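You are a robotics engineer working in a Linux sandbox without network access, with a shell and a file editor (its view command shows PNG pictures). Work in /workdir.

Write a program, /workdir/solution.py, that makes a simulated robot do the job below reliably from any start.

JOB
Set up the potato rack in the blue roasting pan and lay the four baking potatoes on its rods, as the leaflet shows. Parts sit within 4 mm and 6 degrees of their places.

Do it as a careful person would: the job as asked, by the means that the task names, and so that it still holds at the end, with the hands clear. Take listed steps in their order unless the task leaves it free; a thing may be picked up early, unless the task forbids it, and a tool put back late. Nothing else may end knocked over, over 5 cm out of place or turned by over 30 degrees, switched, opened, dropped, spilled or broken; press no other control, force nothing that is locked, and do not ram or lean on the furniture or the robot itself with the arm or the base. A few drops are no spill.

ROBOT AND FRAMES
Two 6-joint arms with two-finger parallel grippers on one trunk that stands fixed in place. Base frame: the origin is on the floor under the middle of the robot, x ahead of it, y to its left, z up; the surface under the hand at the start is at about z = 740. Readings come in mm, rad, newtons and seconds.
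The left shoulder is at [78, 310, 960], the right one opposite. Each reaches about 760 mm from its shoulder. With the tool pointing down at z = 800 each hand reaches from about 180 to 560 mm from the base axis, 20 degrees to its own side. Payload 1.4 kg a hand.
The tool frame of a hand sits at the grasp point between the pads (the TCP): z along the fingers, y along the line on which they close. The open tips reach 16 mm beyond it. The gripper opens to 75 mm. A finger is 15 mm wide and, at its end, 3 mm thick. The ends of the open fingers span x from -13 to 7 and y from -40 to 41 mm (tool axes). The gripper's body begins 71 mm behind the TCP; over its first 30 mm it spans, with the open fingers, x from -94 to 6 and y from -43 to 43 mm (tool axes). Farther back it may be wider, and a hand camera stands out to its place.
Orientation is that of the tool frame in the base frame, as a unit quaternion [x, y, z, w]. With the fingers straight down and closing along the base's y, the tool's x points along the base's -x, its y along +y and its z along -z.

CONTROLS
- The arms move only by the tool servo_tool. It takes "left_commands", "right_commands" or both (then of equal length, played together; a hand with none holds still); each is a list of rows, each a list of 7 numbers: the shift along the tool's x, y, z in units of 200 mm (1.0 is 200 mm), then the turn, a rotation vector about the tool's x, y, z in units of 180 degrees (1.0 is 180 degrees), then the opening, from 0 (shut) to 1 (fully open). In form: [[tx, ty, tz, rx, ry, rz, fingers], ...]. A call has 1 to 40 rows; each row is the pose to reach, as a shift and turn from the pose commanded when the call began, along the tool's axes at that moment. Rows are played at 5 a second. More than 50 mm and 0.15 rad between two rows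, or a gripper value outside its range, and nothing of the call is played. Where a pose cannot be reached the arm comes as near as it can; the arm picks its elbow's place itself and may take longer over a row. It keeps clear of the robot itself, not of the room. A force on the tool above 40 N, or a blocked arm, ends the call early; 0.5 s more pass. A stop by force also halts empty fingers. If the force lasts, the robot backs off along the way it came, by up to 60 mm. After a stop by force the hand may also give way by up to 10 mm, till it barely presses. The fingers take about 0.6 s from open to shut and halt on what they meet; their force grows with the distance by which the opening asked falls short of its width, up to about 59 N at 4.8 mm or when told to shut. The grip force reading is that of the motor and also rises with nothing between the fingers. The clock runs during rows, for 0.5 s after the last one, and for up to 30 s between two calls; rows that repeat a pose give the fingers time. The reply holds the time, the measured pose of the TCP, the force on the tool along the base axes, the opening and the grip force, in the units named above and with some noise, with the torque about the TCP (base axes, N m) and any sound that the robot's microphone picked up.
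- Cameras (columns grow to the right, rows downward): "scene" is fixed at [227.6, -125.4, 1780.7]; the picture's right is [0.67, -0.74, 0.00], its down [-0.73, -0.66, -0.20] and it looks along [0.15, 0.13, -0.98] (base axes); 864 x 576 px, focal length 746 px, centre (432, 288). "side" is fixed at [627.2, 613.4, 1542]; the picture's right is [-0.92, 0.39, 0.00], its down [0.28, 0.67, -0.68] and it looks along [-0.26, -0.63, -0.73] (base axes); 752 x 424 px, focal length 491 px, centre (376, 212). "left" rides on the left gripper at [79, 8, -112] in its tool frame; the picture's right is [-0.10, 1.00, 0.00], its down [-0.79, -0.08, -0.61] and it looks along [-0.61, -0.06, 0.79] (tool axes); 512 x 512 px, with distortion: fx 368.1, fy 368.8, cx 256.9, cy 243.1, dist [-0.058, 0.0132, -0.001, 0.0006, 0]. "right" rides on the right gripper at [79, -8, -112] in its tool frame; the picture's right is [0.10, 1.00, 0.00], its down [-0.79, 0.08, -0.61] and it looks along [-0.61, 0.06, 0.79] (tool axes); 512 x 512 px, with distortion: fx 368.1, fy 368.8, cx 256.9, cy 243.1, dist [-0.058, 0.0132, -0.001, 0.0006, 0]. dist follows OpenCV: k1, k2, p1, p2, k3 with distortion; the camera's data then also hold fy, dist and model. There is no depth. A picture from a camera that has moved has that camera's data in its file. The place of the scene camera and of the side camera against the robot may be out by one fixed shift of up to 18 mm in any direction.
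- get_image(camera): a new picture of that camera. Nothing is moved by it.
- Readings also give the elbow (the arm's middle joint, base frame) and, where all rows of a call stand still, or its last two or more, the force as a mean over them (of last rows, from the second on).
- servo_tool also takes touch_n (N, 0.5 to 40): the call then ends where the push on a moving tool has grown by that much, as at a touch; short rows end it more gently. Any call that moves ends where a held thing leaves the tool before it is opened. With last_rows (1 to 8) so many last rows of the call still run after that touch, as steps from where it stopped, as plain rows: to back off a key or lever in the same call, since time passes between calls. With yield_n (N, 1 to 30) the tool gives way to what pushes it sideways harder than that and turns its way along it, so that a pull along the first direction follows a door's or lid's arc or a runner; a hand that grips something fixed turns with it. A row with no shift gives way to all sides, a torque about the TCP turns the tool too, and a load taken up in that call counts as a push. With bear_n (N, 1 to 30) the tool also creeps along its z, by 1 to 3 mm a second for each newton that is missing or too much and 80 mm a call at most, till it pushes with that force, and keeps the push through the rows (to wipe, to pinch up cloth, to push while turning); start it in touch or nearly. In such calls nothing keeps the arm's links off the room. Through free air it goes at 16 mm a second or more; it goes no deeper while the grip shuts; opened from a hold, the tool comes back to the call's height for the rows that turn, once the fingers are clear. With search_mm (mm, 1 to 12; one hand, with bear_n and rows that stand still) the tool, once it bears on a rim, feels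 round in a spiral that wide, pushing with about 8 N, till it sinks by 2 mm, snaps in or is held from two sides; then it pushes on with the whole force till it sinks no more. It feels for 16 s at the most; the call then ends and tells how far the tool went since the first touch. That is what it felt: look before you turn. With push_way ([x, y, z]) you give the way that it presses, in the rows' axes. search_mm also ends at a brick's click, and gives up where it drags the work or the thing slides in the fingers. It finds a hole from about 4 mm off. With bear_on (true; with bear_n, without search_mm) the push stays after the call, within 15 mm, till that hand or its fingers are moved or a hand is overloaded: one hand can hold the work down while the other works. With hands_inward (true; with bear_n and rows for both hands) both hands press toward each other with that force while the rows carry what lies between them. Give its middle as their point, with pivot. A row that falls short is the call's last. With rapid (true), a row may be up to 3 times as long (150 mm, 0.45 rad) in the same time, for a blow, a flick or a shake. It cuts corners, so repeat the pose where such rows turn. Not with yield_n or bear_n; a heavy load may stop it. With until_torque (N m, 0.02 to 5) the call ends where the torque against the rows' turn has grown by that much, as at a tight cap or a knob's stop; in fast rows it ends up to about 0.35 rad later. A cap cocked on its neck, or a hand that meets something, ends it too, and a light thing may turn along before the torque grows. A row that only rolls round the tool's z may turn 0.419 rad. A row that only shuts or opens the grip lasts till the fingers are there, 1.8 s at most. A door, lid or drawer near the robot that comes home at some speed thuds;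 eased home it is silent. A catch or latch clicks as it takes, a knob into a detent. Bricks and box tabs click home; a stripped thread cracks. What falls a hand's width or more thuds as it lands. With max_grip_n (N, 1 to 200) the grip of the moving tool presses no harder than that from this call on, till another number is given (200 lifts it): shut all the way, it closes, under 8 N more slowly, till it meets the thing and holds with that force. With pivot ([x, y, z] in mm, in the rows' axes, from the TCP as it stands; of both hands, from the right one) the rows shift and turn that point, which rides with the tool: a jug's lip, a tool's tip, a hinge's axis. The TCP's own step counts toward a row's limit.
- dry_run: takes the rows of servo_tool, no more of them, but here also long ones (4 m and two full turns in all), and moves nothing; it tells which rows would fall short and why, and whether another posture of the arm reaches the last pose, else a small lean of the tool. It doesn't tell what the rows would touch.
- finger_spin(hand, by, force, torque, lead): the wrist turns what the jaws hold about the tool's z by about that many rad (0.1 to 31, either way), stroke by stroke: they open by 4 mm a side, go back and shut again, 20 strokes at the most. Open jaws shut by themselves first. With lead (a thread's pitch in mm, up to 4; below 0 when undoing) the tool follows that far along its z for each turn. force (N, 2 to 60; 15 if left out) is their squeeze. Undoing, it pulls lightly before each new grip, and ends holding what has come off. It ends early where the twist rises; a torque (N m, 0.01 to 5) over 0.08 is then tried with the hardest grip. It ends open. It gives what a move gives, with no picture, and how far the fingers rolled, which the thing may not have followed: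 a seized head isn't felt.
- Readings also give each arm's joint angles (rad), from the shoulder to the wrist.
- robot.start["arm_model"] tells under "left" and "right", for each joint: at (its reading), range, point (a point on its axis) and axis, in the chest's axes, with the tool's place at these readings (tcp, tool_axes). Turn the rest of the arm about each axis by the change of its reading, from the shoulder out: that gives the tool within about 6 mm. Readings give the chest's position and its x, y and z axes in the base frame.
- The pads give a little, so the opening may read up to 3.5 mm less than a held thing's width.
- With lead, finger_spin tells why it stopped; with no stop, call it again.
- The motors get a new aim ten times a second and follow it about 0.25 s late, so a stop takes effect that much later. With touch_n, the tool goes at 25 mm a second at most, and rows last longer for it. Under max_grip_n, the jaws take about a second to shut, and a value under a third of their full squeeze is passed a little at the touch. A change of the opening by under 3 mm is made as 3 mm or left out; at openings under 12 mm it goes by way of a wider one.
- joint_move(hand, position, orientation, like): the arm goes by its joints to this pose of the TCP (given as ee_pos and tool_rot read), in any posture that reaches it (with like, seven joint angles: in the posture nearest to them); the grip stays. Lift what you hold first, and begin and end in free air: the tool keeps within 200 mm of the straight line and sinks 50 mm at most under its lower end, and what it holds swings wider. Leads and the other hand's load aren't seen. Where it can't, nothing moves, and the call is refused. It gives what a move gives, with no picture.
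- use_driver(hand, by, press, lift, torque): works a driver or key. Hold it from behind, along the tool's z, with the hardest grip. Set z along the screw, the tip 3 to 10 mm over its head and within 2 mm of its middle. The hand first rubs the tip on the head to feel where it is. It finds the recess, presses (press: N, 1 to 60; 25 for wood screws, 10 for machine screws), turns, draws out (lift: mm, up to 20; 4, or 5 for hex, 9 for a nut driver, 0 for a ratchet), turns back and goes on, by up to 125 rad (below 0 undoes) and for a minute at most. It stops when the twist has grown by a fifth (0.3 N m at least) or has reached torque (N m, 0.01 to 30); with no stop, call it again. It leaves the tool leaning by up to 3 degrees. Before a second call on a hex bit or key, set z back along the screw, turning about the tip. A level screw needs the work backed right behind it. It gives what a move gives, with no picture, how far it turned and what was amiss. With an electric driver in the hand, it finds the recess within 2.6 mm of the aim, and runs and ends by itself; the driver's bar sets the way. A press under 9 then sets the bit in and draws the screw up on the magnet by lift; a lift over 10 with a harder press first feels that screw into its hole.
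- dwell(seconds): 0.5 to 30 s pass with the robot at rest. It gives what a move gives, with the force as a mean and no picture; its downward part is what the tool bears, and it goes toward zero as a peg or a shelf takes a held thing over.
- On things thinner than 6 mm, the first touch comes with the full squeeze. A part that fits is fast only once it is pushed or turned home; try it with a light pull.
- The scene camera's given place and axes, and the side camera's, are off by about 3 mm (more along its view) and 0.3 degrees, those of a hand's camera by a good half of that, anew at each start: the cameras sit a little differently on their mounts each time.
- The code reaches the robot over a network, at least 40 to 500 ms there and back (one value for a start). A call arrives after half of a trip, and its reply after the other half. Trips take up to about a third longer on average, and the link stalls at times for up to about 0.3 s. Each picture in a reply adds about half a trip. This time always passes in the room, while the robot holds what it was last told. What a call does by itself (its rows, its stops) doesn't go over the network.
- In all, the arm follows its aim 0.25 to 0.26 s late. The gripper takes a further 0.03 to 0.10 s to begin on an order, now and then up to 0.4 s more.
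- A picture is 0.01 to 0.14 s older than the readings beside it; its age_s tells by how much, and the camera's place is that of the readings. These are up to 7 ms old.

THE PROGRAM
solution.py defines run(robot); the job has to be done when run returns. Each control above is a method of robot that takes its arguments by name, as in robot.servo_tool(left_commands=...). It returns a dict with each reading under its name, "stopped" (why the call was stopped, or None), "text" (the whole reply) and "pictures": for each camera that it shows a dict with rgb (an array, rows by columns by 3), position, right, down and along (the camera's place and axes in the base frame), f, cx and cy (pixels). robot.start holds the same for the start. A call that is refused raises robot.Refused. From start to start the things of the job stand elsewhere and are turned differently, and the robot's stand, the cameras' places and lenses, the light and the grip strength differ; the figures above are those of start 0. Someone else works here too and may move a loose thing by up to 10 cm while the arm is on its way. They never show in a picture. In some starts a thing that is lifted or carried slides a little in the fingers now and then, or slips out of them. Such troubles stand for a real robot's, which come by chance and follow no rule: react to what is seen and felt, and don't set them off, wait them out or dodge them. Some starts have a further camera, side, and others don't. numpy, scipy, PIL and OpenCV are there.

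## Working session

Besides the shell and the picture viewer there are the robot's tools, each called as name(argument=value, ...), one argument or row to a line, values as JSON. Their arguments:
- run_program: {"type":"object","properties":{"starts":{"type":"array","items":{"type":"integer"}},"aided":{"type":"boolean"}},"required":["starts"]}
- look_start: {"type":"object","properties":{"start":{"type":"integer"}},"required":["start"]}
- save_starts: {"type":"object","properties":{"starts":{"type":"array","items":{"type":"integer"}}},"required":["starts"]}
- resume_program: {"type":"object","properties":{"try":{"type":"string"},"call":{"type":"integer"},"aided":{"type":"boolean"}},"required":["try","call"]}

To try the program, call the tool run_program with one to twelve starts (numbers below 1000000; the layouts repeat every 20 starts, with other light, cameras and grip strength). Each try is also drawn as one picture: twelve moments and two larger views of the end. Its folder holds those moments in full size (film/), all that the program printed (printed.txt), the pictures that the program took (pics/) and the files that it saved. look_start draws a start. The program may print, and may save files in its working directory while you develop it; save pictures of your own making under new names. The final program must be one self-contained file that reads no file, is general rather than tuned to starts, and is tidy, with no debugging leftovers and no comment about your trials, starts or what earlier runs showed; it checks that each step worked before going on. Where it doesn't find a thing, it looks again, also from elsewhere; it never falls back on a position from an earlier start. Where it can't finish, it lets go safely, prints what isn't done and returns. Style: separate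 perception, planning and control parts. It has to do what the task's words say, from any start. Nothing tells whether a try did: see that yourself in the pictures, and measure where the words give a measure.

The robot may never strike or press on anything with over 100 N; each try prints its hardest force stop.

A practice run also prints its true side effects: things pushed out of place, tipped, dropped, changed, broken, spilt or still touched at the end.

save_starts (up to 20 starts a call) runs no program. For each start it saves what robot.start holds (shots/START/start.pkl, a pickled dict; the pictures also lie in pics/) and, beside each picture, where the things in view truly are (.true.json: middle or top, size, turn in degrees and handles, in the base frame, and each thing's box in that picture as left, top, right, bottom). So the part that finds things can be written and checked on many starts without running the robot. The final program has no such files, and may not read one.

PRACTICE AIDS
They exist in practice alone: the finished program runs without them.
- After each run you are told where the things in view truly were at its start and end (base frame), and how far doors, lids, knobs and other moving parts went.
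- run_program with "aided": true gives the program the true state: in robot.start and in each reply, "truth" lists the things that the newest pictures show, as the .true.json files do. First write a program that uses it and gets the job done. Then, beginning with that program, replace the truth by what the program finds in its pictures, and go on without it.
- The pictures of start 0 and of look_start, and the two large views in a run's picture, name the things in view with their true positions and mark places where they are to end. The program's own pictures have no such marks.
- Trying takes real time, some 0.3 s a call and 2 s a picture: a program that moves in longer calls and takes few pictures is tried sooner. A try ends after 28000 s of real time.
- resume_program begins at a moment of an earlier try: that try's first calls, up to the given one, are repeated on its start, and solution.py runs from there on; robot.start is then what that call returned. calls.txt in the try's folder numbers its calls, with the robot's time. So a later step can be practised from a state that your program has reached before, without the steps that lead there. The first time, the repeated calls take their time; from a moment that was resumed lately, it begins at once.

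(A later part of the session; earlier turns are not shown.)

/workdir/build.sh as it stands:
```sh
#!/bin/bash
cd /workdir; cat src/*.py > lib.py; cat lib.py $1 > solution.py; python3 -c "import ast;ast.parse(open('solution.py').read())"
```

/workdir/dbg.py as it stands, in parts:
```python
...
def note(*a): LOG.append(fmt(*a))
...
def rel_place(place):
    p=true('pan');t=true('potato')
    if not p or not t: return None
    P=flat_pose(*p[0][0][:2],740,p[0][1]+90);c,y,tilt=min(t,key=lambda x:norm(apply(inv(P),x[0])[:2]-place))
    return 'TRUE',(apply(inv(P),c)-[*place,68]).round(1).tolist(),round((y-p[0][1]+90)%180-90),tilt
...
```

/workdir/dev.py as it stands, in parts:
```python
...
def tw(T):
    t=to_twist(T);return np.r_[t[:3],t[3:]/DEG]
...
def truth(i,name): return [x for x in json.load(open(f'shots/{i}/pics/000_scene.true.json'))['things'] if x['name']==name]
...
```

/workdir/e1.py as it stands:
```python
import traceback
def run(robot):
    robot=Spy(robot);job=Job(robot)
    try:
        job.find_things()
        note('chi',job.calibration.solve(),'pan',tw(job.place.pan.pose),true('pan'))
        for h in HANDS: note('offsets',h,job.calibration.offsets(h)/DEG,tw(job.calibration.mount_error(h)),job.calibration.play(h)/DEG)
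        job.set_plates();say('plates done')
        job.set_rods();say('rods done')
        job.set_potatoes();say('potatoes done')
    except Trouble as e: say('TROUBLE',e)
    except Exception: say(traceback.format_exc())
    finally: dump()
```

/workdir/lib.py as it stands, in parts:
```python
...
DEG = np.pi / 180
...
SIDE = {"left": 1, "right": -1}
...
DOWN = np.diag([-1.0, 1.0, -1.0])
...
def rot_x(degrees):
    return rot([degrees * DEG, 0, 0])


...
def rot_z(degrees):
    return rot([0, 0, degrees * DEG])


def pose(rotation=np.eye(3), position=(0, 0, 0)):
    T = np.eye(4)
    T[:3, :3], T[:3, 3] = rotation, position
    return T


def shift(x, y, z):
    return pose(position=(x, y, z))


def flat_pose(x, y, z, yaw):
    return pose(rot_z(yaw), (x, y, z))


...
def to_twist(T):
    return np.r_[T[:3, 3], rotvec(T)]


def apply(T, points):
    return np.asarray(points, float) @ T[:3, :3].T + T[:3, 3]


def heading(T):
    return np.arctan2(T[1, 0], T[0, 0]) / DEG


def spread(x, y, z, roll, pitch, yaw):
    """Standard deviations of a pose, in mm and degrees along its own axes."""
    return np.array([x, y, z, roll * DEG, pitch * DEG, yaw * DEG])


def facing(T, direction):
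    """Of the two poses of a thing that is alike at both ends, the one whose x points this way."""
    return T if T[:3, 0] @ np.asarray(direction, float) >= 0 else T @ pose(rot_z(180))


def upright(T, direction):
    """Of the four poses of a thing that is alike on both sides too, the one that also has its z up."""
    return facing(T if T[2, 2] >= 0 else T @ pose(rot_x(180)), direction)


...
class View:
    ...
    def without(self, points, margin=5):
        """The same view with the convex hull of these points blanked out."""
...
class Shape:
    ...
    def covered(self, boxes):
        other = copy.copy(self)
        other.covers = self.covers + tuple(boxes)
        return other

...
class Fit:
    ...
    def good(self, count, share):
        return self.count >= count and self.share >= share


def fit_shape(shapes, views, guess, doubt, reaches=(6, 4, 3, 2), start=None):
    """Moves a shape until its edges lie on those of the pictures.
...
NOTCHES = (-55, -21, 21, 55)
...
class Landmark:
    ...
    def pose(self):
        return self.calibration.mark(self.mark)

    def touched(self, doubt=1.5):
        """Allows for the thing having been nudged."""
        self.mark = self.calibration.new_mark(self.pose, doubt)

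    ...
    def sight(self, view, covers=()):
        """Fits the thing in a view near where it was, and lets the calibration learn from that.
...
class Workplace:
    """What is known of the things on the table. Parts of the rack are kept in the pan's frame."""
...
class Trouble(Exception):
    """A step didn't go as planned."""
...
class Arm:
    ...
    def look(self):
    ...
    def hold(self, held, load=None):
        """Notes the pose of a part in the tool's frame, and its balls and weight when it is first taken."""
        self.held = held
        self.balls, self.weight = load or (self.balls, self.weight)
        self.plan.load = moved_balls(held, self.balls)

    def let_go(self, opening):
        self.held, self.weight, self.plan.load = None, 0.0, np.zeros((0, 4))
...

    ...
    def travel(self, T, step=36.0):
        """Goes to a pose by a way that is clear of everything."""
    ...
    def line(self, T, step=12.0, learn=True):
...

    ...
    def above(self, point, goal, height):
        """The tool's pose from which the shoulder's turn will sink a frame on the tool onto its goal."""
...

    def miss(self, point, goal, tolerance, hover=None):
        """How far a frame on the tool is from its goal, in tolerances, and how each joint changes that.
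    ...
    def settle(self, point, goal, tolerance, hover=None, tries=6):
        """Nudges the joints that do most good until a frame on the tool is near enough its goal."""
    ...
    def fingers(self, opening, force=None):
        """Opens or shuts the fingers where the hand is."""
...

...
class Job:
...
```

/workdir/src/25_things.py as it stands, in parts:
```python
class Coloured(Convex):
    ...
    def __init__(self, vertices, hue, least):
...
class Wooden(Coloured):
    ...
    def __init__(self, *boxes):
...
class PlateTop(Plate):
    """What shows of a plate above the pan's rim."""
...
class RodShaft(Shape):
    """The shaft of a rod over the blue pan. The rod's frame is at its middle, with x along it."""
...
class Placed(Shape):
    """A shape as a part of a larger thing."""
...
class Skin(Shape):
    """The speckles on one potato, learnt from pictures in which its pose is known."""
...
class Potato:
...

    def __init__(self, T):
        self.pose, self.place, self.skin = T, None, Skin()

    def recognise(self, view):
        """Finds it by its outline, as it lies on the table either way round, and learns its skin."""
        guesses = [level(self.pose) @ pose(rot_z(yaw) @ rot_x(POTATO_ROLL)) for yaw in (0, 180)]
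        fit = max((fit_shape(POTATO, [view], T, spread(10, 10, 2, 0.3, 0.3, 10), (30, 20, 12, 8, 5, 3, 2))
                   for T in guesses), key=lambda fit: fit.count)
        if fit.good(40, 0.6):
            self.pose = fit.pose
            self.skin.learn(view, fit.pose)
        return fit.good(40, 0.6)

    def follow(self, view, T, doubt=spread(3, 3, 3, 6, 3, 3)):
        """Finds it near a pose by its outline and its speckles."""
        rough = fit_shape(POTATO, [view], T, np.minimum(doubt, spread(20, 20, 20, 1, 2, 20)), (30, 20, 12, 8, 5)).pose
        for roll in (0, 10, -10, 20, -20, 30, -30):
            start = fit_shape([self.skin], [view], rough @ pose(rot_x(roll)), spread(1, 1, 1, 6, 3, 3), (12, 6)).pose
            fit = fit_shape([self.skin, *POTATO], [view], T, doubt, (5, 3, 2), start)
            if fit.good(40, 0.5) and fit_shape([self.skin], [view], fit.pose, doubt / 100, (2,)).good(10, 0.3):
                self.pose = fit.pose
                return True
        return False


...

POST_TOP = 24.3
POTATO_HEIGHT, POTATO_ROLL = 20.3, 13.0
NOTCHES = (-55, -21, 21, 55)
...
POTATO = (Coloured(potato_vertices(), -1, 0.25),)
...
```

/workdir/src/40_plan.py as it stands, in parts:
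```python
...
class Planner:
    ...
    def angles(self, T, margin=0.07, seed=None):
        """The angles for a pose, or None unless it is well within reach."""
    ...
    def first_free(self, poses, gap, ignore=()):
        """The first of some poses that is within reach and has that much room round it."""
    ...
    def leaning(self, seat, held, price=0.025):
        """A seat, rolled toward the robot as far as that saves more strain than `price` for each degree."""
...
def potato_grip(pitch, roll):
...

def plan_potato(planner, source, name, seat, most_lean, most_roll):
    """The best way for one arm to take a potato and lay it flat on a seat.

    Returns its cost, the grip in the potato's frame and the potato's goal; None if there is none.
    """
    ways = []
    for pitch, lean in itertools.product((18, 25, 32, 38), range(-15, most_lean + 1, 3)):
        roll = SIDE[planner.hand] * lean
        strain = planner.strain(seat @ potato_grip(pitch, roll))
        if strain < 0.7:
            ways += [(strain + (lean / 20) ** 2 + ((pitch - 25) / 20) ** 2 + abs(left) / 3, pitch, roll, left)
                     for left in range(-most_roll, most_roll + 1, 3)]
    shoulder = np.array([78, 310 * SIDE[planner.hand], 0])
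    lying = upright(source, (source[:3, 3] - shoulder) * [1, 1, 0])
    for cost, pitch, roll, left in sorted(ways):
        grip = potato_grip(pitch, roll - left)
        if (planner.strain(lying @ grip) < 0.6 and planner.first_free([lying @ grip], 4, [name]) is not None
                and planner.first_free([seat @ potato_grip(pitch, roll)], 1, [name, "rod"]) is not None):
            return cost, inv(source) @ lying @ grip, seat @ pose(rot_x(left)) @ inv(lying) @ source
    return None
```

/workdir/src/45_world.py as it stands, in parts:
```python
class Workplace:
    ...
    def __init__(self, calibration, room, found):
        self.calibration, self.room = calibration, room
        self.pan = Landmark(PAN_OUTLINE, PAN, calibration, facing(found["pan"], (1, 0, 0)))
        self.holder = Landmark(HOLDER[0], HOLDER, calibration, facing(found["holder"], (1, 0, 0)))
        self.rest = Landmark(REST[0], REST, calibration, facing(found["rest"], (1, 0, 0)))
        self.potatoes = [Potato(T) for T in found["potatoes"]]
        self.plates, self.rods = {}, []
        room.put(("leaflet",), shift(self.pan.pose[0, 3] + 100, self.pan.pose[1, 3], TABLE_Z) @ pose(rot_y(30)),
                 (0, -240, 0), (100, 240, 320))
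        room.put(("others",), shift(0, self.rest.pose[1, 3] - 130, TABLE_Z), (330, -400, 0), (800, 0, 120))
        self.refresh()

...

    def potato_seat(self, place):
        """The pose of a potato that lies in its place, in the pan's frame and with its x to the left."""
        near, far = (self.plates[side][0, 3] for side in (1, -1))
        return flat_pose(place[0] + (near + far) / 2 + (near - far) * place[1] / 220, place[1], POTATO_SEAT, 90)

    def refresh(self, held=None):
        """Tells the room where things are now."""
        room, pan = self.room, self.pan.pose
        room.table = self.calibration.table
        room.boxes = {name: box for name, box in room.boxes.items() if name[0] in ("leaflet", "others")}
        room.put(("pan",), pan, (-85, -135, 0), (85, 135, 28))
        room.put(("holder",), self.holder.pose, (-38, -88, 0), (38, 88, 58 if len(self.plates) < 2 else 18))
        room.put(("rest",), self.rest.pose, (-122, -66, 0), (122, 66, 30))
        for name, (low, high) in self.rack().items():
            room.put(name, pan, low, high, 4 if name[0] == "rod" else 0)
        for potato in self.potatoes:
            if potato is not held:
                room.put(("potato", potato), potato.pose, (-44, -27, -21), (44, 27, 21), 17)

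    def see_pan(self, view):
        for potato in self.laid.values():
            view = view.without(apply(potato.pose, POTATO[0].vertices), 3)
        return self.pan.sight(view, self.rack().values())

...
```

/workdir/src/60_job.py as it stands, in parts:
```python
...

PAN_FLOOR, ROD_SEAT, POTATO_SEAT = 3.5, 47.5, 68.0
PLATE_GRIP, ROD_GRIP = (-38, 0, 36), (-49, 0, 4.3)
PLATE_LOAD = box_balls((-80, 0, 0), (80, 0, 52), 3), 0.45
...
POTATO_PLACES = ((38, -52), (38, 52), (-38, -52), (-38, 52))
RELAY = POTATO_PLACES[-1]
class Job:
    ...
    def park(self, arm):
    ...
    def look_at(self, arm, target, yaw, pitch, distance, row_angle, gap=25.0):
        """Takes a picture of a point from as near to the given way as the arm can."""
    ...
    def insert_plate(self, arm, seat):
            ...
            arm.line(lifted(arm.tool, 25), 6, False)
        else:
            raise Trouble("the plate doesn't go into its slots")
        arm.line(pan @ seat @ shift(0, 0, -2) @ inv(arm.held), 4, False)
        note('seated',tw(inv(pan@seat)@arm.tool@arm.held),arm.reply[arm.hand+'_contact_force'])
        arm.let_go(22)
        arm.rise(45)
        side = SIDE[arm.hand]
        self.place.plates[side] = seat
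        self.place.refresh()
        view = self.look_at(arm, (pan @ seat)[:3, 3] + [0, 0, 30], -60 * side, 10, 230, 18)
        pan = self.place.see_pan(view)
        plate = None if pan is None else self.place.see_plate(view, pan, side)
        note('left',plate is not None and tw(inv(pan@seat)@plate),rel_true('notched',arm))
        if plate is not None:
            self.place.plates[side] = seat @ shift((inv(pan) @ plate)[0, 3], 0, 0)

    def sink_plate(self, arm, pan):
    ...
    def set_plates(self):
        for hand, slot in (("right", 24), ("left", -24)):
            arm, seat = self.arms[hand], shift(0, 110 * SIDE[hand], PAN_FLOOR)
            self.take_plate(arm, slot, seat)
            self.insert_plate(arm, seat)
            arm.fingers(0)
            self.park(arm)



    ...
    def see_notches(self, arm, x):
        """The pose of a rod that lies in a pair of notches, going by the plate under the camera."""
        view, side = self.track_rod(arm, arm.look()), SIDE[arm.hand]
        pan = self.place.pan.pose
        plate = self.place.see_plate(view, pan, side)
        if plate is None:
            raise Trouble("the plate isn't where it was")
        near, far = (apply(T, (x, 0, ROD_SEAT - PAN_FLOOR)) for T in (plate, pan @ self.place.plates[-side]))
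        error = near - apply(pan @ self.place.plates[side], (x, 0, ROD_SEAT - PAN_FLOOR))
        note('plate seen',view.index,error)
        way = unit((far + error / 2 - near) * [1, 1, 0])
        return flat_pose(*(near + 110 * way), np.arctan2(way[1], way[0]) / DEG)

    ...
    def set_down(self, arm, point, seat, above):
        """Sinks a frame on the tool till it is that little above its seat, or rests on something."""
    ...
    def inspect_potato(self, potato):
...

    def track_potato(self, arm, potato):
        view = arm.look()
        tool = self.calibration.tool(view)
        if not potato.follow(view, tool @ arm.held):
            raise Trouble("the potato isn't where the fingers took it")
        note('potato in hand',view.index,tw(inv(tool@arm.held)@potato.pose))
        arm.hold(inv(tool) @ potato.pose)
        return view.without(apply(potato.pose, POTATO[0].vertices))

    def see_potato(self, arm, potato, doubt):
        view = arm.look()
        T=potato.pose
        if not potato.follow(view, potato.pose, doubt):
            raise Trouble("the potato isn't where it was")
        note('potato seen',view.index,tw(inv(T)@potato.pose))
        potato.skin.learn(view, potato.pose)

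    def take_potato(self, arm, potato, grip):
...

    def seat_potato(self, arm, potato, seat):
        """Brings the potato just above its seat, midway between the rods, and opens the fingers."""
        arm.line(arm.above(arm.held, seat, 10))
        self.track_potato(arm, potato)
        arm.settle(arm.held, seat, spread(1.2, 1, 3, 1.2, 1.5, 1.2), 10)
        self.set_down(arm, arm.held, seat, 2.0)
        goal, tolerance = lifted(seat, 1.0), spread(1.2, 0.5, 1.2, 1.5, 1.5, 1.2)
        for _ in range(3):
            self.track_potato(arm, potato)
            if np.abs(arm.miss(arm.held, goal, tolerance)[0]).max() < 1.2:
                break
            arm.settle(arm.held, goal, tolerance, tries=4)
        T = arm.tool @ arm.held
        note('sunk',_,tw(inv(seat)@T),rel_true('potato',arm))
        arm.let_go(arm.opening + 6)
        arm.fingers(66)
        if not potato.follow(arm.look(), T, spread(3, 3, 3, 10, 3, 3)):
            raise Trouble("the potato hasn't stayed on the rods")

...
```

```bash
cd /workdir && python3 - <<'E'
def sub(path,a,b,new):
    s=open(path).read();i=s.index(a);j=s.index(b,i) if b else len(s);open(path,'w').write(s[:i]+new+s[j:])
def rep(path,a,b):
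    s=open(path).read();assert a in s,a;open(path,'w').write(s.replace(a,b))
W='src/45_world.py';J='src/60_job.py';T='src/25_things.py';P='src/40_plan.py'
rep(W,"self.plates, self.rods = {}, []","self.plates, self.rods = [], []")
sub(W,"    def potato_seat","    def refresh","")
sub(W,"    def see_pan",None,'''    def beside_potatoes(self, view):
        for potato in self.laid.values():
            view = view.without(apply(potato.pose, POTATO[0].vertices), 8)
        return view

    def plate_top(self, side):
        return PlateTop().covered(((x - 7, -125 - 110 * side, 37), (x + 7, 125 - 110 * side, 51)) for x in self.rods)

    def see_pan(self, view):
        return self.pan.sight(self.beside_potatoes(view), self.rack().values())

    def see_plate(self, view, pan, side):
        """The pose of a plate that stands in the pan, or None if it isn't seen there."""
        seat, shapes, doubt = pan @ plate_seat(side), [self.plate_top(side)], spread(2.5, 2, 1.2, 1.5, 0.3, 0.5)
        fit = max((fit_shape(shapes, [view], seat, doubt, (12, 8, 5, 3, 2), seat @ shift(x, 0, 0))
                   for x in (0, -3, 3, -6, 6)), key=lambda fit: fit.count)
        return fit.pose if fit.good(50, 0.65) else None

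    def see_rack(self, view, T, doubt):
        """The pose of the finished rack, going by its rods and plates; None if it isn't seen near T."""
        shapes = ([Placed(RodShaft(), rod_seat(x)) for x in self.rods]
                  + [Placed(self.plate_top(side), plate_seat(side)) for side in self.plates])
        fit = fit_shape(shapes, [self.beside_potatoes(view)], T, doubt, (22, 14, 8, 5, 3, 2))
        return fit.pose if fit.good(25, 0.5) else None
''')
s=open(W).read()
open(W,'w').write('''def plate_seat(side):
    return shift(0, 110 * side, PAN_FLOOR)


def rod_seat(x):
    return flat_pose(x, 0, ROD_SEAT, 90)


def potato_seat(place):
    return flat_pose(*place, POTATO_SEAT, 90)


'''+s+"\n\n")
rep(J,"PAN_FLOOR, ROD_SEAT, POTATO_SEAT = 3.5, 47.5, 68.0\n","")
rep(T,"POST_TOP = 24.3\n","PAN_FLOOR, POST_TOP, ROD_SEAT, POTATO_SEAT = 3.5, 24.3, 47.5, 68.0\n")
rep(J,"        self.place.plates[side] = seat\n","        self.place.plates.append(side)\n")
rep(J,'''        if plate is not None:
            self.place.plates[side] = seat @ shift((inv(pan) @ plate)[0, 3], 0, 0)
''','')
rep(J,"shift(0, 110 * SIDE[hand], PAN_FLOOR)","plate_seat(SIDE[hand])")
rep(J,"pan @ self.place.plates[-side]","pan @ plate_seat(-side)")
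rep(J,"pan @ self.place.plates[side]","pan @ plate_seat(side)")
sub(T,"    def __init__(self, T):\n        self.pose, self.place, self.skin","    def recognise",'''    def __init__(self, T):
        self.pose, self.place, self.skin = T, None, Skin()
        self.fits, self.tries = False, 0

''')
rep(T,"if fit.good(40, 0.5) and fit_shape([self.skin], [view], fit.pose, doubt / 100, (2,)).good(10, 0.3)","if fit.good(40, 0.4) and fit_shape([self.skin], [view], fit.pose, doubt / 100, (2,)).good(10, 0.3)")
sub(J,"    def track_potato","    def see_potato",'''    def follow_potato(self, view, potato, T, doubt):
        """Finds a potato near a pose, in the part of a view that no other potato is in front of."""
        for other in self.place.potatoes:
            if other is not potato and norm(other.pose[:3, 3] - view.eye) < norm(T[:3, 3] - view.eye):
                view = view.without(apply(other.pose, POTATO[0].vertices), 12)
        return potato.follow(view, T, doubt)

    def track_potato(self, arm, potato):
        view = arm.look()
        tool = self.calibration.tool(view)
        if not self.follow_potato(view, potato, tool @ arm.held, spread(3, 3, 3, 6, 3, 3)):
            raise Trouble("the potato isn't where the fingers took it")
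        note('potato in hand',view.index,tw(inv(tool@arm.held)@potato.pose))
        arm.hold(inv(tool) @ potato.pose)
        return view.without(apply(potato.pose, POTATO[0].vertices))

''')
rep(J,"if not potato.follow(view, potato.pose, doubt):","if not self.follow_potato(view, potato, potato.pose, doubt):")
sub(J,"    def seat_potato",None,'''    def see_rack(self, view, rack, doubt):
        T=rack
        rack = self.place.see_rack(view, rack, doubt)
        if rack is None:
            raise Trouble("the rack isn't where it was")
        note('rack seen',view.index,tw(inv(T)@rack))
        return rack

    def lay_potato(self, arm, potato, place, roll):
        """Brings the potato just above its seat, midway between the rods, and opens the fingers."""
        side, known = SIDE[arm.hand], spread(1.5, 0.4, 1, 0.15, 0.2, 0.2)
        seat = facing(potato_seat(place), (0, -side, 0))
        turn = inv(arm.held) @ pose(DOWN) @ upright(pose(DOWN) @ arm.held, (1, 0, 0))
        aim = seat @ pose(rot_x(roll)) @ inv(turn) @ shift(0, -0.5, 0)
        aside = self.place.pan.pose @ shift(0, 120 * side - place[1], 55) @ aim @ turn
        arm.travel(arm.plan.leaning(aside, arm.held @ turn, 0.05) @ inv(arm.held @ turn))
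        rack = self.see_rack(self.track_potato(arm, potato), self.place.pan.pose, spread(4, 3, 3, 0.5, 0.5, 0.5))
        arm.travel(arm.above(arm.held, rack @ aim, 35))
        rack = self.see_rack(self.track_potato(arm, potato), rack, known)
        arm.line(arm.above(arm.held, rack @ aim, 8))
        tolerance = spread(1.2, 0.6, 2.5, 1.5, 1.5, 1.2)
        for _ in range(6):
            rack = self.see_rack(self.track_potato(arm, potato), rack, known)
            if np.abs(arm.miss(arm.held, rack @ aim, tolerance, 7)[0]).max() < 1.25:
                break
            arm.settle(arm.held, rack @ aim, tolerance, 7)
        note('aligned',_,round(arm.angles[2]/DEG),arm.miss(arm.held, rack @ aim, tolerance, 7)[0]*tolerance/spread(1,1,1,1,1,1))
        self.set_down(arm, arm.held, rack @ aim, 0.5)
        T = arm.tool @ arm.held
        note('sunk',tw(inv(rack@aim)@T))
        arm.let_go(arm.opening + 6)
        arm.fingers(66)
        view = arm.look()
        if not self.follow_potato(view, potato, T, spread(3, 3, 3, 10, 3, 3)):
            raise Trouble("the potato hasn't stayed on the rods")
        rack = self.see_rack(view.without(apply(potato.pose, POTATO[0].vertices)), rack, known)
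        lying = inv(rack) @ potato.pose
        error = to_twist(inv(seat) @ lying @ turn)
        note('settled',view.index,tw(turn@inv(seat)@lying),'rack',lying[:3,3]-potato_seat(place)[:3,3],rel_place(place))
        potato.pose, potato.place, potato.tries = self.place.pan.pose @ lying, place, potato.tries + 1
        potato.fits = norm(error[:3]) < 3.0 and norm(error[3:]) < 4.8 * DEG
        arm.line(arm.tool @ shift(0, 0, -50))
        self.place.pan.touched(0.7)
        self.place.refresh()

    def check_potatoes(self, arm):
        pan = self.place.pan.pose
        arm.fingers(0)
        view = self.look_at(arm, apply(pan, (0, 0, 30)), heading(pan) - 10 * SIDE[arm.hand], 0, 300, 15)
        pan = self.place.see_pan(view)
        if pan is None:
            raise Trouble("the pan isn't where it was")
        for place, potato in self.place.laid.items():
            T = pan @ inv(self.place.pan.pose) @ potato.pose
            fit = fit_shape(POTATO, [view], T, spread(3, 2, 0.5, 0.1, 0.1, 3), (8, 5, 3, 2))
            note('laid',view.index,place,fit.count,round(fit.share,2),tw(inv(facing(pan@potato_seat(place),potato.pose[:3,0]))@fit.pose)[3:],(inv(pan)@fit.pose)[:3,3]-potato_seat(place)[:3,3],rel_place(place))

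    def best_move(self, potatoes, places, most_lean, most_roll, most_strain):
        moves, pan = [], self.place.pan.pose
        for arm, potato, place in itertools.product(self.arms.values(), potatoes, places):
            arm.plan.other_arm, opening, arm.plan.opening = np.zeros((0, 4)), arm.plan.opening, 68
            seat = facing(pan @ potato_seat(place), (0, -SIDE[arm.hand], 0))
            plan = plan_potato(arm.plan, potato.pose, ("potato", potato), seat, most_lean, most_roll, most_strain)
            arm.plan.opening = opening
            if plan is not None:
                in_the_way = len(places) > 1 and place[1] * SIDE[arm.hand] > 0
                moves.append((plan[0] + 10 * in_the_way, arm, potato, place, *plan[1:]))
        return min(moves, key=lambda move: move[0])[1:] if moves else None

    def next_potato_move(self):
        laid, loose = self.place.laid, [potato for potato in self.place.potatoes if not potato.place]
        empty = [place for place in POTATO_PLACES[:3] if place not in laid]
        row = [place for place in empty if place[0] == empty[0][0]]
        askew = [potato for place, potato in laid.items() if not potato.fits and potato.tries < 6 and not (row and place == RELAY)]
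        awkward = sorted(loose, key=lambda potato: -upright(potato.pose, (1, 0, 0))[2, 1])
        if askew:
            choices = [(askew[:1], [askew[0].place], 0)]
        elif row and RELAY in laid:
            choices = [([laid[RELAY]], row, 0)]
        elif row:
            choices = [(loose, row, 0), (awkward[:1], [RELAY], 15), (loose, [RELAY], 15)]
        else:
            choices = [(loose, [RELAY], 15)]
        for (lean, strain), (potatoes, places, roll) in itertools.product(((24, 0.45), (27, 0.7), (36, 0.9)), choices):
            move = self.best_move(potatoes, places, lean, roll, strain)
            if move is not None:
                return move
        return None

    def set_potatoes(self):
        for potato in self.place.potatoes:
            self.inspect_potato(potato)
        self.place.refresh()
        while True:
            move = self.next_potato_move()
            if move is None:
                break
            arm, potato, place, grip, lean, roll = move
            note('MOVE',arm.hand,self.place.potatoes.index(potato),place,'lean',lean,'roll',roll)
            self.park(arm.other)
            self.take_potato(arm, potato, grip)
            self.lay_potato(arm, potato, place, roll)
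            self.check_potatoes(arm)
        for arm in self.arms.values():
            self.park(arm)
''')
sub(P,"def plan_potato",None,'''def plan_potato(planner, source, name, seat, most_lean, most_roll, most_strain):
    """The best way for one arm to take a potato and lay it flat on a seat.

    Returns its cost, the grip in the potato's frame and the roll that the potato is left with;
    None if there is no way.
    """
    ways = []
    for pitch, lean in itertools.product((18, 25, 32, 38), range(-15, most_lean + 1, 3)):
        roll = SIDE[planner.hand] * lean
        strain = planner.strain(seat @ potato_grip(pitch, roll))
        if strain < most_strain:
            ways += [(2 * strain + (lean / 25) ** 2 + ((pitch - 25) / 20) ** 2 + bool(left) * (1 + abs(left) / 20), pitch, roll, left)
                     for left in range(-most_roll, most_roll + 1, 3)]
    shoulder = np.array([78, 310 * SIDE[planner.hand], 0])
    lying = upright(source, (source[:3, 3] - shoulder) * [1, 1, 0])
    for cost, pitch, roll, left in sorted(ways):
        grip = potato_grip(pitch, roll - left)
        if (planner.strain(lying @ grip) < most_strain + 0.15 and planner.first_free([lying @ grip], 4, [name, "rod"]) is not None
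                and planner.first_free([seat @ potato_grip(pitch, roll)], 1, [name, "rod"]) is not None):
            return cost, inv(source) @ lying @ grip, (pitch, roll, round(planner.strain(seat @ potato_grip(pitch, roll)),2)), left
    return None


''')
E
./build.sh; cat q3.py
```

```text
from dev import *
import time,lib
lib.note=lambda *a:print(*a)
class R:
    def __init__(s,st): s.start=st
for i in (0,1,5,7,9,10,16):
    st=pickle.load(open(f'shots/{i}/start.pkl','rb'));job=Job(R(st))
    def P(n,z=740):
        return [flat_pose(*p['centre'][:2],z,p['yaw']) for p in truth(i,n)]
    try: pots=[T@pose(rot_x(13)) for T in P('baking potato',760.3)];found=dict(pan=P('roasting pan')[0]@pose(rot_z(90)),holder=P('plate holder')[0]@pose(rot_z(90)),rest=shift(480,-330,740),potatoes=pots)
    except IndexError: print(i,'hidden');continue
    w=job.place=Workplace(job.calibration,job.room,found);w.plates={1:np.eye(4),-1:np.eye(4)};w.rods=list(NOTCHES);w.refresh();print('layout',i,len(pots))
    while True:
        t=time.time();m=job.next_potato_move()
        if m is None:break
        arm,key,grip,place,goal=m;S=job.potato_seat(arm,place)
        print('  ',arm.hand,key,place,'theta',tw(inv(S)@upright(goal,(0,-SIDE[arm.hand],0)))[3].round(),'hand',tw(inv(S)@goal@grip@pose(DOWN))[3:5].round(),round(time.time()-t,1))
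        (w.potatoes if key in w.potatoes else w.laid).pop(key);w.laid[place]=goal;w.refresh()
    print('   laid',len(w.laid))
```

```bash
cd /workdir && cat > q3.py <<'E'
from dev import *
import time,lib,sys
lib.note=lambda *a:print(*a)
class R:
    def __init__(s,st): s.start=st
for i in range(20):
    st=pickle.load(open(f'shots/{i}/start.pkl','rb'));job=Job(R(st))
    def P(n,z=740):
        return [flat_pose(*p['centre'][:2],z,p['yaw']) for p in truth(i,n)]
    try: pots=[T@pose(rot_x(13)) for T in P('baking potato',760.3)];found=dict(pan=P('roasting pan')[0]@pose(rot_z(90)),holder=P('plate holder')[0]@pose(rot_z(90)),rest=shift(480,-430,740),potatoes=pots)
    except IndexError: print(i,'hidden');continue
    if len(pots)<4: print(i,'hidden');continue
    w=job.place=Workplace(job.calibration,job.room,found);w.plates=[1,-1];w.rods=list(NOTCHES);w.refresh();out=[];t=time.time()
    for _ in range(12):
        m=job.next_potato_move()
        if m is None:break
        arm,p,place,grip,lean,roll=m;S=facing(w.pan.pose@potato_seat(place),(0,-SIDE[arm.hand],0))
        held=inv(grip);turn=inv(held)@pose(DOWN)@upright(pose(DOWN)@held,(1,0,0))
        out.append('%s%d>%d p%d l%d s%.1f r%d'%(arm.hand[0],w.potatoes.index(p),POTATO_PLACES.index(place),lean[0],lean[1]*SIDE[arm.hand],lean[2],roll))
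        p.pose=S@pose(rot_x(roll))@inv(turn);p.place=place;p.fits=roll==0;p.tries+=1;w.refresh()
    print(i,w.pan.pose[:2,3],len(w.laid),' | '.join(out),round(time.time()-t))
E
python3 q3.py
```

```text
0 [535. -57.] 4 r0>1 p38 l12 s0.0 r0 | l3>3 p32 l0 s0.0 r9 | r3>0 p25 l9 s0.0 r0 | l1>2 p32 l15 s0.0 r0 | l2>3 p25 l6 s0.0 r0 5
1 hidden
2 [567. -14.] 4 l1>1 p32 l21 s0.0 r0 | l0>3 p38 l-3 s0.2 r0 | r0>0 p32 l18 s0.0 r0 | l2>2 p32 l15 s0.0 r0 | l3>3 p38 l-3 s0.2 r0 4
3 [535.   0.] 4 l1>0 p32 l21 s0.1 r0 | l2>1 p32 l12 s0.0 r0 | r0>2 p38 l3 s0.0 r0 | l3>3 p32 l-3 s0.0 r0 4
4 hidden
5 hidden
6 [523.  -8.] 4 l1>0 p32 l21 s0.0 r0 | l2>1 p25 l12 s0.0 r0 | r0>2 p38 l3 s0.0 r0 | l3>3 p25 l-6 s0.0 r0 4
7 [ 574. -107.] 4 r0>1 p38 l18 s0.0 r0 | l1>3 p32 l15 s0.0 r0 | r1>0 p25 l15 s0.0 r0 | l2>3 p32 l15 s0.0 r0 | r2>2 p25 l0 s0.0 r0 | l3>3 p38 l12 s0.0 r15 | r3>3 p25 l6 s0.0 r0 13
8 hidden
9 hidden
10 hidden
11 hidden
12 hidden
13 [528. -70.] 4 r0>1 p38 l9 s0.0 r0 | l3>3 p32 l-3 s0.0 r6 | r3>0 p25 l9 s0.0 r0 | l1>2 p32 l15 s0.0 r0 | l2>3 p25 l6 s0.0 r0 6
14 hidden
15 [526. -19.] 4 l1>0 p38 l21 s0.0 r0 | l2>1 p25 l12 s0.1 r0 | r0>2 p38 l3 s0.0 r0 | l3>3 p32 l-3 s0.0 r0 5
16 hidden
17 [523. -54.] 4 r0>1 p38 l9 s0.0 r0 | l1>0 p38 l21 s0.3 r0 | l2>2 p32 l12 s0.0 r0 | l3>3 p32 l-3 s0.0 r0 5
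18 hidden
19 hidden
```

```bash
cd /workdir && cat dbg.py e1.py > extra.py; ./build.sh extra.py
```

```text
(no output)
```

run_program(
  starts=[0,8,10,9],
  aided=true,
)

```text
start 0: the program ran to its end; ended at 550 s after 366 calls; force stops 0; side effects: none; picture: runs/019_start0/film.png
truly, at the start (base frame, mm): roasting pan middle [535.0, -57.0, 754.0], turned -91.0 degrees; notched plate middle [350.0, -19.0, 772.0], turned -103.0 degrees; notched plate middle [396.0, -30.0, 772.0], turned -103.0 degrees; rack rod middle [490.0, -260.0, 762.0], turned -16.0 degrees; rack rod middle [481.0, -291.0, 762.0], turned -16.0 degrees; rack rod middle [472.0, -323.0, 762.0], turned -16.0 degrees; rack rod middle [464.0, -355.0, 762.0], turned -16.0 degrees; baking potato middle [434.0, 140.0, 760.0], turned -6.0 degrees; baking potato middle [436.0, 238.0, 760.0], turned 175.0 degrees; baking potato middle [561.0, 150.0, 760.0], turned -178.0 degrees; baking potato middle [560.0, 228.0, 760.0], turned 7.0 degrees; plate holder middle [373.0, -25.0, 749.0], turned -103.0 degrees; rod rest middle [477.0, -308.0, 751.0], turned -106.0 degrees; ricing disc middle [480.0, -500.0, 761.0], turned -90.0 degrees; spacer sleeve middle [380.0, -530.0, 761.0], turned -90.0 degrees; disc rest middle [480.0, -500.0, 750.0], turned -90.0 degrees
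truly, at the end (base frame, mm): roasting pan middle [535.0, -57.0, 754.0], turned -91.0 degrees; notched plate middle [538.0, 53.0, 770.0], turned -1.0 degrees; notched plate middle [534.0, -167.0, 770.0], turned 179.0 degrees; rack rod middle [516.0, -58.0, 788.0], turned 89.0 degrees; rack rod middle [481.0, -58.0, 788.0], turned 89.0 degrees; rack rod middle [592.0, -58.0, 788.0], turned 89.0 degrees; rack rod middle [558.0, -57.0, 788.0], turned 89.0 degrees; baking potato middle [577.0, -8.0, 808.0], turned 90.0 degrees; baking potato middle [499.0, -108.0, 808.0], turned 90.0 degrees; baking potato middle [501.0, -5.0, 808.0], turned 88.0 degrees; baking potato middle [573.0, -112.0, 809.0], turned -89.0 degrees; spacer sleeve middle [380.0, -530.0, 761.0], turned -90.0 degrees; spacer sleeve middle [380.0, -600.0, 761.0], turned -90.0 degrees; ricing disc middle [480.0, -500.0, 761.0], turned -90.0 degrees; disc rest middle [480.0, -500.0, 750.0], turned -90.0 degrees; rod rest middle [476.0, -309.0, 751.0], turned -105.0 degrees
plates done
rods done
potatoes done

start 8: the program ran to its end; ended at 485 s after 325 calls; force stops 0; side effects: none; picture: runs/019_start8/film.png
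truly, at the start (base frame, mm): roasting pan middle [575.0, 46.0, 754.0], turned -90.0 degrees; notched plate middle [399.0, 46.0, 772.0], turned -98.0 degrees; notched plate middle [446.0, 40.0, 772.0], turned -98.0 degrees; rack rod middle [489.0, -138.0, 762.0], turned 11.0 degrees; rack rod middle [495.0, -170.0, 762.0], turned 11.0 degrees; rack rod middle [502.0, -203.0, 762.0], turned 11.0 degrees; rack rod middle [508.0, -235.0, 762.0], turned 11.0 degrees; baking potato middle [484.0, 240.0, 760.0], turned -6.0 degrees; baking potato middle [486.0, 338.0, 760.0], turned 175.0 degrees; baking potato middle [611.0, 250.0, 760.0], turned -178.0 degrees; baking potato middle [610.0, 328.0, 760.0], turned 7.0 degrees; spacer sleeve middle [430.0, -430.0, 761.0], turned -90.0 degrees; spacer sleeve middle [430.0, -500.0, 761.0], turned -90.0 degrees; ricing disc middle [530.0, -400.0, 761.0], turned -90.0 degrees; press plunger middle [530.0, -500.0, 797.0], turned -90.0 degrees; disc rest middle [530.0, -400.0, 750.0], turned -90.0 degrees
truly, at the end (base frame, mm): roasting pan middle [575.0, 46.0, 754.0], turned -90.0 degrees; notched plate middle [574.0, 156.0, 770.0], turned 0.0 degrees; notched plate middle [576.0, -64.0, 770.0], turned -180.0 degrees; rack rod middle [555.0, 45.0, 788.0], turned 90.0 degrees; rack rod middle [519.0, 46.0, 788.0], turned 90.0 degrees; rack rod middle [630.0, 47.0, 788.0], turned 90.0 degrees; rack rod middle [596.0, 47.0, 788.0], turned 91.0 degrees; baking potato middle [535.0, -4.0, 807.0], turned -95.0 degrees; baking potato middle [615.0, -4.0, 808.0], turned 93.0 degrees; baking potato middle [614.0, 99.0, 808.0], turned 89.0 degrees; baking potato middle [537.0, 97.0, 808.0], turned -88.0 degrees; spacer sleeve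 middle [430.0, -430.0, 761.0], turned -90.0 degrees; spacer sleeve middle [430.0, -500.0, 761.0], turned -90.0 degrees; ricing disc middle [530.0, -400.0, 761.0], turned -90.0 degrees; press plunger middle [530.0, -500.0, 797.0], turned -90.0 degrees; disc rest middle [530.0, -400.0, 750.0], turned -90.0 degrees
plates done
rods done
potatoes done

start 10: the program ran to its end; ended at 432 s after 276 calls; force stops 0; side effects: none; picture: runs/019_start10/film.png
truly, at the start (base frame, mm): roasting pan middle [585.0, -100.0, 754.0], turned -90.0 degrees; notched plate middle [394.0, -168.0, 772.0], turned -102.0 degrees; notched plate middle [441.0, -179.0, 772.0], turned -102.0 degrees; rack rod middle [510.0, -318.0, 762.0], turned 10.0 degrees; rack rod middle [515.0, -351.0, 762.0], turned 10.0 degrees; rack rod middle [521.0, -383.0, 762.0], turned 10.0 degrees; rack rod middle [527.0, -416.0, 762.0], turned 10.0 degrees; baking potato middle [484.0, 90.0, 760.0], turned -6.0 degrees; baking potato middle [486.0, 188.0, 760.0], turned 175.0 degrees; baking potato middle [611.0, 100.0, 760.0], turned -178.0 degrees; baking potato middle [610.0, 178.0, 760.0], turned 7.0 degrees; spacer sleeve middle [430.0, -580.0, 761.0], turned -90.0 degrees; spacer sleeve middle [430.0, -650.0, 761.0], turned -90.0 degrees; ricing disc middle [530.0, -550.0, 761.0], turned -90.0 degrees; press plunger middle [530.0, -650.0, 797.0], turned -90.0 degrees; disc rest middle [530.0, -550.0, 750.0], turned -90.0 degrees
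truly, at the end (base frame, mm): roasting pan middle [585.0, -100.0, 754.0], turned -90.0 degrees; notched plate middle [586.0, 9.0, 770.0], turned 0.0 degrees; notched plate middle [585.0, -211.0, 770.0], turned -180.0 degrees; rack rod middle [565.0, -101.0, 788.0], turned 90.0 degrees; rack rod middle [530.0, -101.0, 788.0], turned 90.0 degrees; rack rod middle [640.0, -100.0, 788.0], turned 90.0 degrees; rack rod middle [607.0, -99.0, 788.0], turned 90.0 degrees; baking potato middle [545.0, -43.0, 808.0], turned 86.0 degrees; baking potato middle [486.0, 188.0, 760.0], turned 175.0 degrees; baking potato middle [611.0, 100.0, 760.0], turned -178.0 degrees; baking potato middle [610.0, 178.0, 760.0], turned 7.0 degrees; plate holder middle [416.0, -171.0, 749.0], turned -103.0 degrees; rack leaflet middle [784.0, -81.0, 873.0], turned -90.0 degrees; rod rest middle [518.0, -368.0, 751.0], turned -80.0 degrees
plates done
rods done
TROUBLE the potato isn't where the fingers took it

start 9: the program ran to its end; ended at 569 s after 352 calls; force stops 0; side effects: none; picture: runs/019_start9/film.png
truly, at the start (base frame, mm): roasting pan middle [585.0, 50.0, 754.0], turned -90.0 degrees; notched plate middle [395.0, -10.0, 772.0], turned -102.0 degrees; notched plate middle [442.0, -20.0, 772.0], turned -102.0 degrees; rack rod middle [497.0, -172.0, 762.0], turned 11.0 degrees; rack rod middle [503.0, -204.0, 762.0], turned 11.0 degrees; rack rod middle [510.0, -237.0, 762.0], turned 11.0 degrees; rack rod middle [516.0, -269.0, 762.0], turned 11.0 degrees; baking potato middle [484.0, 240.0, 760.0], turned -6.0 degrees; baking potato middle [486.0, 338.0, 760.0], turned 175.0 degrees; baking potato middle [611.0, 250.0, 760.0], turned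 -178.0 degrees; baking potato middle [610.0, 328.0, 760.0], turned 7.0 degrees; spacer sleeve middle [430.0, -430.0, 761.0], turned -90.0 degrees; spacer sleeve middle [430.0, -500.0, 761.0], turned -90.0 degrees; ricing disc middle [530.0, -400.0, 761.0], turned -90.0 degrees; press plunger middle [530.0, -500.0, 797.0], turned -90.0 degrees; disc rest middle [530.0, -400.0, 750.0], turned -90.0 degrees
truly, at the end (base frame, mm): roasting pan middle [585.0, 50.0, 754.0], turned -90.0 degrees; notched plate middle [586.0, 160.0, 770.0], turned 0.0 degrees; notched plate middle [585.0, -60.0, 770.0], turned 180.0 degrees; rack rod middle [564.0, 49.0, 788.0], turned 90.0 degrees; rack rod middle [530.0, 50.0, 788.0], turned 89.0 degrees; rack rod middle [640.0, 48.0, 788.0], turned 90.0 degrees; rack rod middle [611.0, 40.0, 799.0], turned 92.0 degrees; baking potato middle [484.0, 240.0, 760.0], turned -6.0 degrees; baking potato middle [689.0, 16.0, 783.0], turned 89.0 degrees; baking potato middle [611.0, 250.0, 760.0], turned -178.0 degrees; baking potato middle [610.0, 328.0, 760.0], turned 7.0 degrees; spacer sleeve middle [430.0, -430.0, 761.0], turned -90.0 degrees; spacer sleeve middle [430.0, -500.0, 761.0], turned -90.0 degrees; ricing disc middle [530.0, -400.0, 761.0], turned -90.0 degrees; press plunger middle [530.0, -500.0, 797.0], turned -90.0 degrees; disc rest middle [530.0, -400.0, 750.0], turned -90.0 degrees
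plates done
rods done
potatoes done
```

```bash
cd /workdir; for s in 0 8; do echo == $s; grep -v "^   fit" runs/019_start$s/log.txt | sed -n '/rods done/,$p' | grep "^MOVE\|^aligned\|^sunk\|^settled" | cut -c1-170; grep "^laid" runs/019_start$s/log.txt | tail -4| cut -c1-170; done; echo == 10; grep -v "^   fit" runs/019_start10/log.txt | sed -n '/rods done/,$p' | tail -22 | cut -c1-170; tail -9 runs/019_start10/log.txt
```

```text
== 0
MOVE right 2 (38, 52) lean (38, -12, np.float64(0.08)) roll 0
aligned 3 55 [-0.63  0.48  0.1   0.79 -1.1   0.83]
sunk [ 1.48 -1.29  3.87 -1.04  0.84 -0.77]
settled 59 [ 0.04 -1.4   0.15 -7.38 -4.59 -5.7 ] rack [1.4  0.04 0.15] ('TRUE', [2.1, -1.3, -1.0], -5, 9)
MOVE right 2 (38, 52) lean (32, -15, np.float64(0.08)) roll 0
aligned 0 60 [ 0.19 -0.36 -1.72  0.05  0.47 -0.12]
sunk [ 0.29 -0.51  2.66 -0.28 -0.59  0.12]
settled 67 [ 0.1  -1.16  1.17 -0.71 -0.67 -0.09] rack [1.16 0.1  1.17] ('TRUE', [3.1, -1.3, 1.0], 1, 1)
MOVE left 0 (-38, 52) lean (32, 0, 0.0) roll 9
aligned 1 59 [ 0.18  0.37  0.3  -0.47  0.33  0.15]
sunk [ 1.06  2.47  2.88  1.02 -0.61 -0.1 ]
settled 76 [ 3.1   1.84  1.16 12.9   5.1  -1.59] rack [ 1.84 -3.1   1.16] ('TRUE', [3.2, -3.6, 0.0], 0, 13)
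MOVE right 0 (38, -52) lean (25, -9, np.float64(0.03)) roll 0
aligned 1 70 [-0.85  0.51  1.73 -0.46  0.66 -0.66]
sunk [ 0.49  0.44  1.63  0.74 -0.56  0.65]
settled 85 [1.62 0.45 1.84 0.86 4.07 0.63] rack [ 0.45 -1.62  1.84] ('TRUE', [1.0, -2.3, 1.0], 2, 3)
MOVE left 1 (-38, -52) lean (32, 15, np.float64(0.0)) roll 0
aligned 1 58 [ 0.41  0.08  1.08 -0.6  -0.34 -0.13]
sunk [-1.02 -0.89  1.73  0.34  0.5   0.05]
settled 94 [-1.22 -1.14  1.46 -0.14  0.67  0.15] rack [ 1.14 -1.22  1.46] ('TRUE', [2.9, 0.4, 1.0], 1, 2)
MOVE left 3 (-38, 52) lean (25, 6, 0.0) roll 0
aligned 1 55 [ 1.23  0.46  2.99 -0.59  1.79  0.47]
sunk [-1.71 -1.26  1.79  0.37 -1.66 -0.46]
settled 103 [-0.92 -1.81  1.15 -2.71 -0.03 -2.2 ] rack [ 1.81 -0.92  1.15] ('TRUE', [3.1, -0.6, 0.0], -1, 4)
laid 104 (38, -52) 8 0.24 [0.88 4.07 1.16] [ 0.66 -0.52  1.82] ('TRUE', [1.0, -2.3, 1.0], 2, 3)
laid 104 (-38, -52) 55 0.68 [-0.14  0.66 -0.53] [ 3.58 -0.34  1.06] ('TRUE', [2.9, 0.4, 0.0], 1, 2)
laid 104 (38, 52) 31 0.55 [-0.7  -0.69 -1.78] [ 2.5  -1.77  1.08] ('TRUE', [3.1, -2.3, 0.0], 1, 2)
laid 104 (-38, 52) 46 0.51 [-2.71 -0.05 -3.  ] [ 3.59 -1.32  0.85] ('TRUE', [3.1, -0.6, 0.0], -1, 4)
== 8
MOVE left 3 (38, -52) lean (38, 21, np.float64(0.01)) roll 0
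aligned 1 58 [ 0.   -0.28 -1.82  0.59 -0.19  0.17]
sunk [-0.19  0.02  1.75 -0.71  0.25 -0.17]
settled 60 [ 0.27 -0.22  1.7  -1.02  0.6  -0.2 ] rack [0.22 0.27 1.7 ] ('TRUE', [1.0, 1.0, 1.0], 2, 2)
MOVE left 2 (38, 52) lean (32, 15, 0.0) roll 0
aligned 1 57 [ 0.16  0.13 -0.48  0.03 -0.38  0.2 ]
sunk [-0.66 -1.6   2.   -0.6   0.58 -0.16]
settled 69 [ 0.19 -1.83  0.91 -1.54  0.35 -2.05] rack [1.83 0.19 0.91] ('TRUE', [1.0, 1.0, 0.0], -1, 3)
MOVE left 1 (-38, -52) lean (38, -3, np.float64(0.35)) roll 0
aligned 1 49 [ 1.09  0.15  0.89 -0.41 -0.06  0.7 ]
sunk [-0.77  0.26  0.19  0.61 -0.09 -0.58]
settled 78 [-0.76 -0.31  1.08  0.48 -0.22 -0.67] rack [-0.31  0.76  1.08] ('TRUE', [-1.0, 3.0, 1.0], 1, 1)
MOVE left 0 (-38, 52) lean (32, -3, 0.0) roll 6
aligned 1 64 [-0.04  0.14  0.47 -0.3   1.04 -0.56]
sunk [ 1.25  3.58  1.83  1.32 -1.4   0.58]
settled 87 [ 4.07  2.21  1.99  7.44  4.51 -1.88] rack [ 2.21 -4.07  1.99] ('TRUE', [2.0, -4.0, 1.0], 1, 8)
MOVE left 0 (-38, 52) lean (25, 0, 0.0) roll 0
aligned 0 60 [ 0.99 -0.01 -2.64  0.12 -0.47 -0.23]
sunk [-0.14  2.09  1.83  0.31  0.28  0.23]
settled 95 [0.75 0.46 2.03 2.06 4.1  0.34] rack [ 0.46 -0.75  2.03] ('TRUE', [0.0, -1.0, 0.0], 2, 3)
laid 96 (-38, 52) 66 0.72 [ 2.04  4.11 -0.08] [ 0.56 -1.85  1.26] ('TRUE', [0.0, -1.0, 0.0], 2, 3)
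laid 96 (-38, -52) 55 0.65 [ 0.48 -0.2  -3.78] [-1.56  1.63  0.41] ('TRUE', [-2.0, 2.0, -1.0], -5, 9)
laid 96 (38, 52) 41 0.71 [-1.54  0.33 -3.42] [3.21 0.19 1.03] ('TRUE', [1.0, 1.0, 0.0], -1, 4)
laid 96 (38, -52) 24 0.77 [-1.02  0.6  -0.37] [3.48 1.73 2.19] ('TRUE', [2.0, 2.0, 0.0], 3, 2)
== 10
inspect 59 [  -3.14    2.18   -1.15   -0.55  -19.98 -175.1 ]
inspect 60 [  -2.86    1.6    -1.97   -0.39  -20.26 -177.7 ]
MOVE right 0 (-38, 52) lean (32, -9, 0.0) roll 0
potato seen 61 [ 1.84  3.1   1.66  0.65 -0.66  0.49]
potato seen 62 [-0.78  0.09  0.4   0.2  -0.18 -0.16]
potato in hand 63 [ 0.34 -0.42  0.34 -0.42  0.35 -0.43]
potato in hand 64 [ 0.11  0.21  0.17  0.03 -0.26  0.35]
rack seen 64 [ 1.05  0.04 -0.87 -0.01  0.16 -0.17]
potato in hand 65 [ 0.18 -0.11  0.56 -0.09 -0.93 -0.12]
rack seen 65 [-1.31  0.62  2.19  0.07 -0.14  0.12]
potato in hand 66 [ 0.24  0.05 -0.39  0.05  0.36  0.08]
rack seen 66 [-0.58 -0.49  0.58 -0.04 -0.24 -0.18]
aligned 0 57 [-0.81  0.23  0.77 -0.35 -0.24 -0.27]
  sank 6.2 5.9 0.0
sunk [ 1.15 -1.02  0.32  0.23  0.19  0.27]
rack seen 67 [-0.01 -0.21 -0.41 -0.1   0.14  0.05]
settled 67 [ 0.14 -1.98 -0.99 -8.04 -3.31 -3.7 ] rack [ 1.98  0.14 -0.99] ('TRUE', [2.0, -1.0, -1.0], -3, 10)
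laid 68 (-38, 52) 61 0.74 [-8.03 -3.31 -3.66] [ 2.08  0.2  -0.59] ('TRUE', [2.0, -1.0, -1.0], -3, 10)
MOVE right 0 (38, 52) lean (32, -24, np.float64(0.22)) roll 0
potato seen 69 [ 0.19  0.33  0.12 -0.62 -0.07 -0.16]
potato seen 70 [-0.58  0.2  -0.04 -0.23 -0.02 -0.15]
TROUBLE the potato isn't where the fingers took it
potato seen 70 [-0.58  0.2  -0.04 -0.23 -0.02 -0.15]
   fit [71] Skin 18 0.12 [-0.76 -3.21  7.78 -6.27 -0.29  2.8 ]
   fit [71] Skin 11 0.07 [ 0.68 -3.38  6.22  5.58 -1.22  1.6 ]
   fit [71] Skin 15 0.1 [-1.12 -3.    8.02 -6.23  0.04  2.68]
   fit [71] Skin 14 0.09 [-2.43 -1.62  7.29 17.75  2.25  3.3 ]
   fit [71] Skin 14 0.09 [  0.01  -3.58   7.76 -17.24  -1.49   5.55]
   fit [71] Skin 11 0.07 [-0.18 -2.92  6.37  9.31  0.25  0.82]
   fit [71] Skin 13 0.08 [ -0.15  -3.82   7.78 -16.96  -1.49   5.03]
TROUBLE the potato isn't where the fingers took it
```

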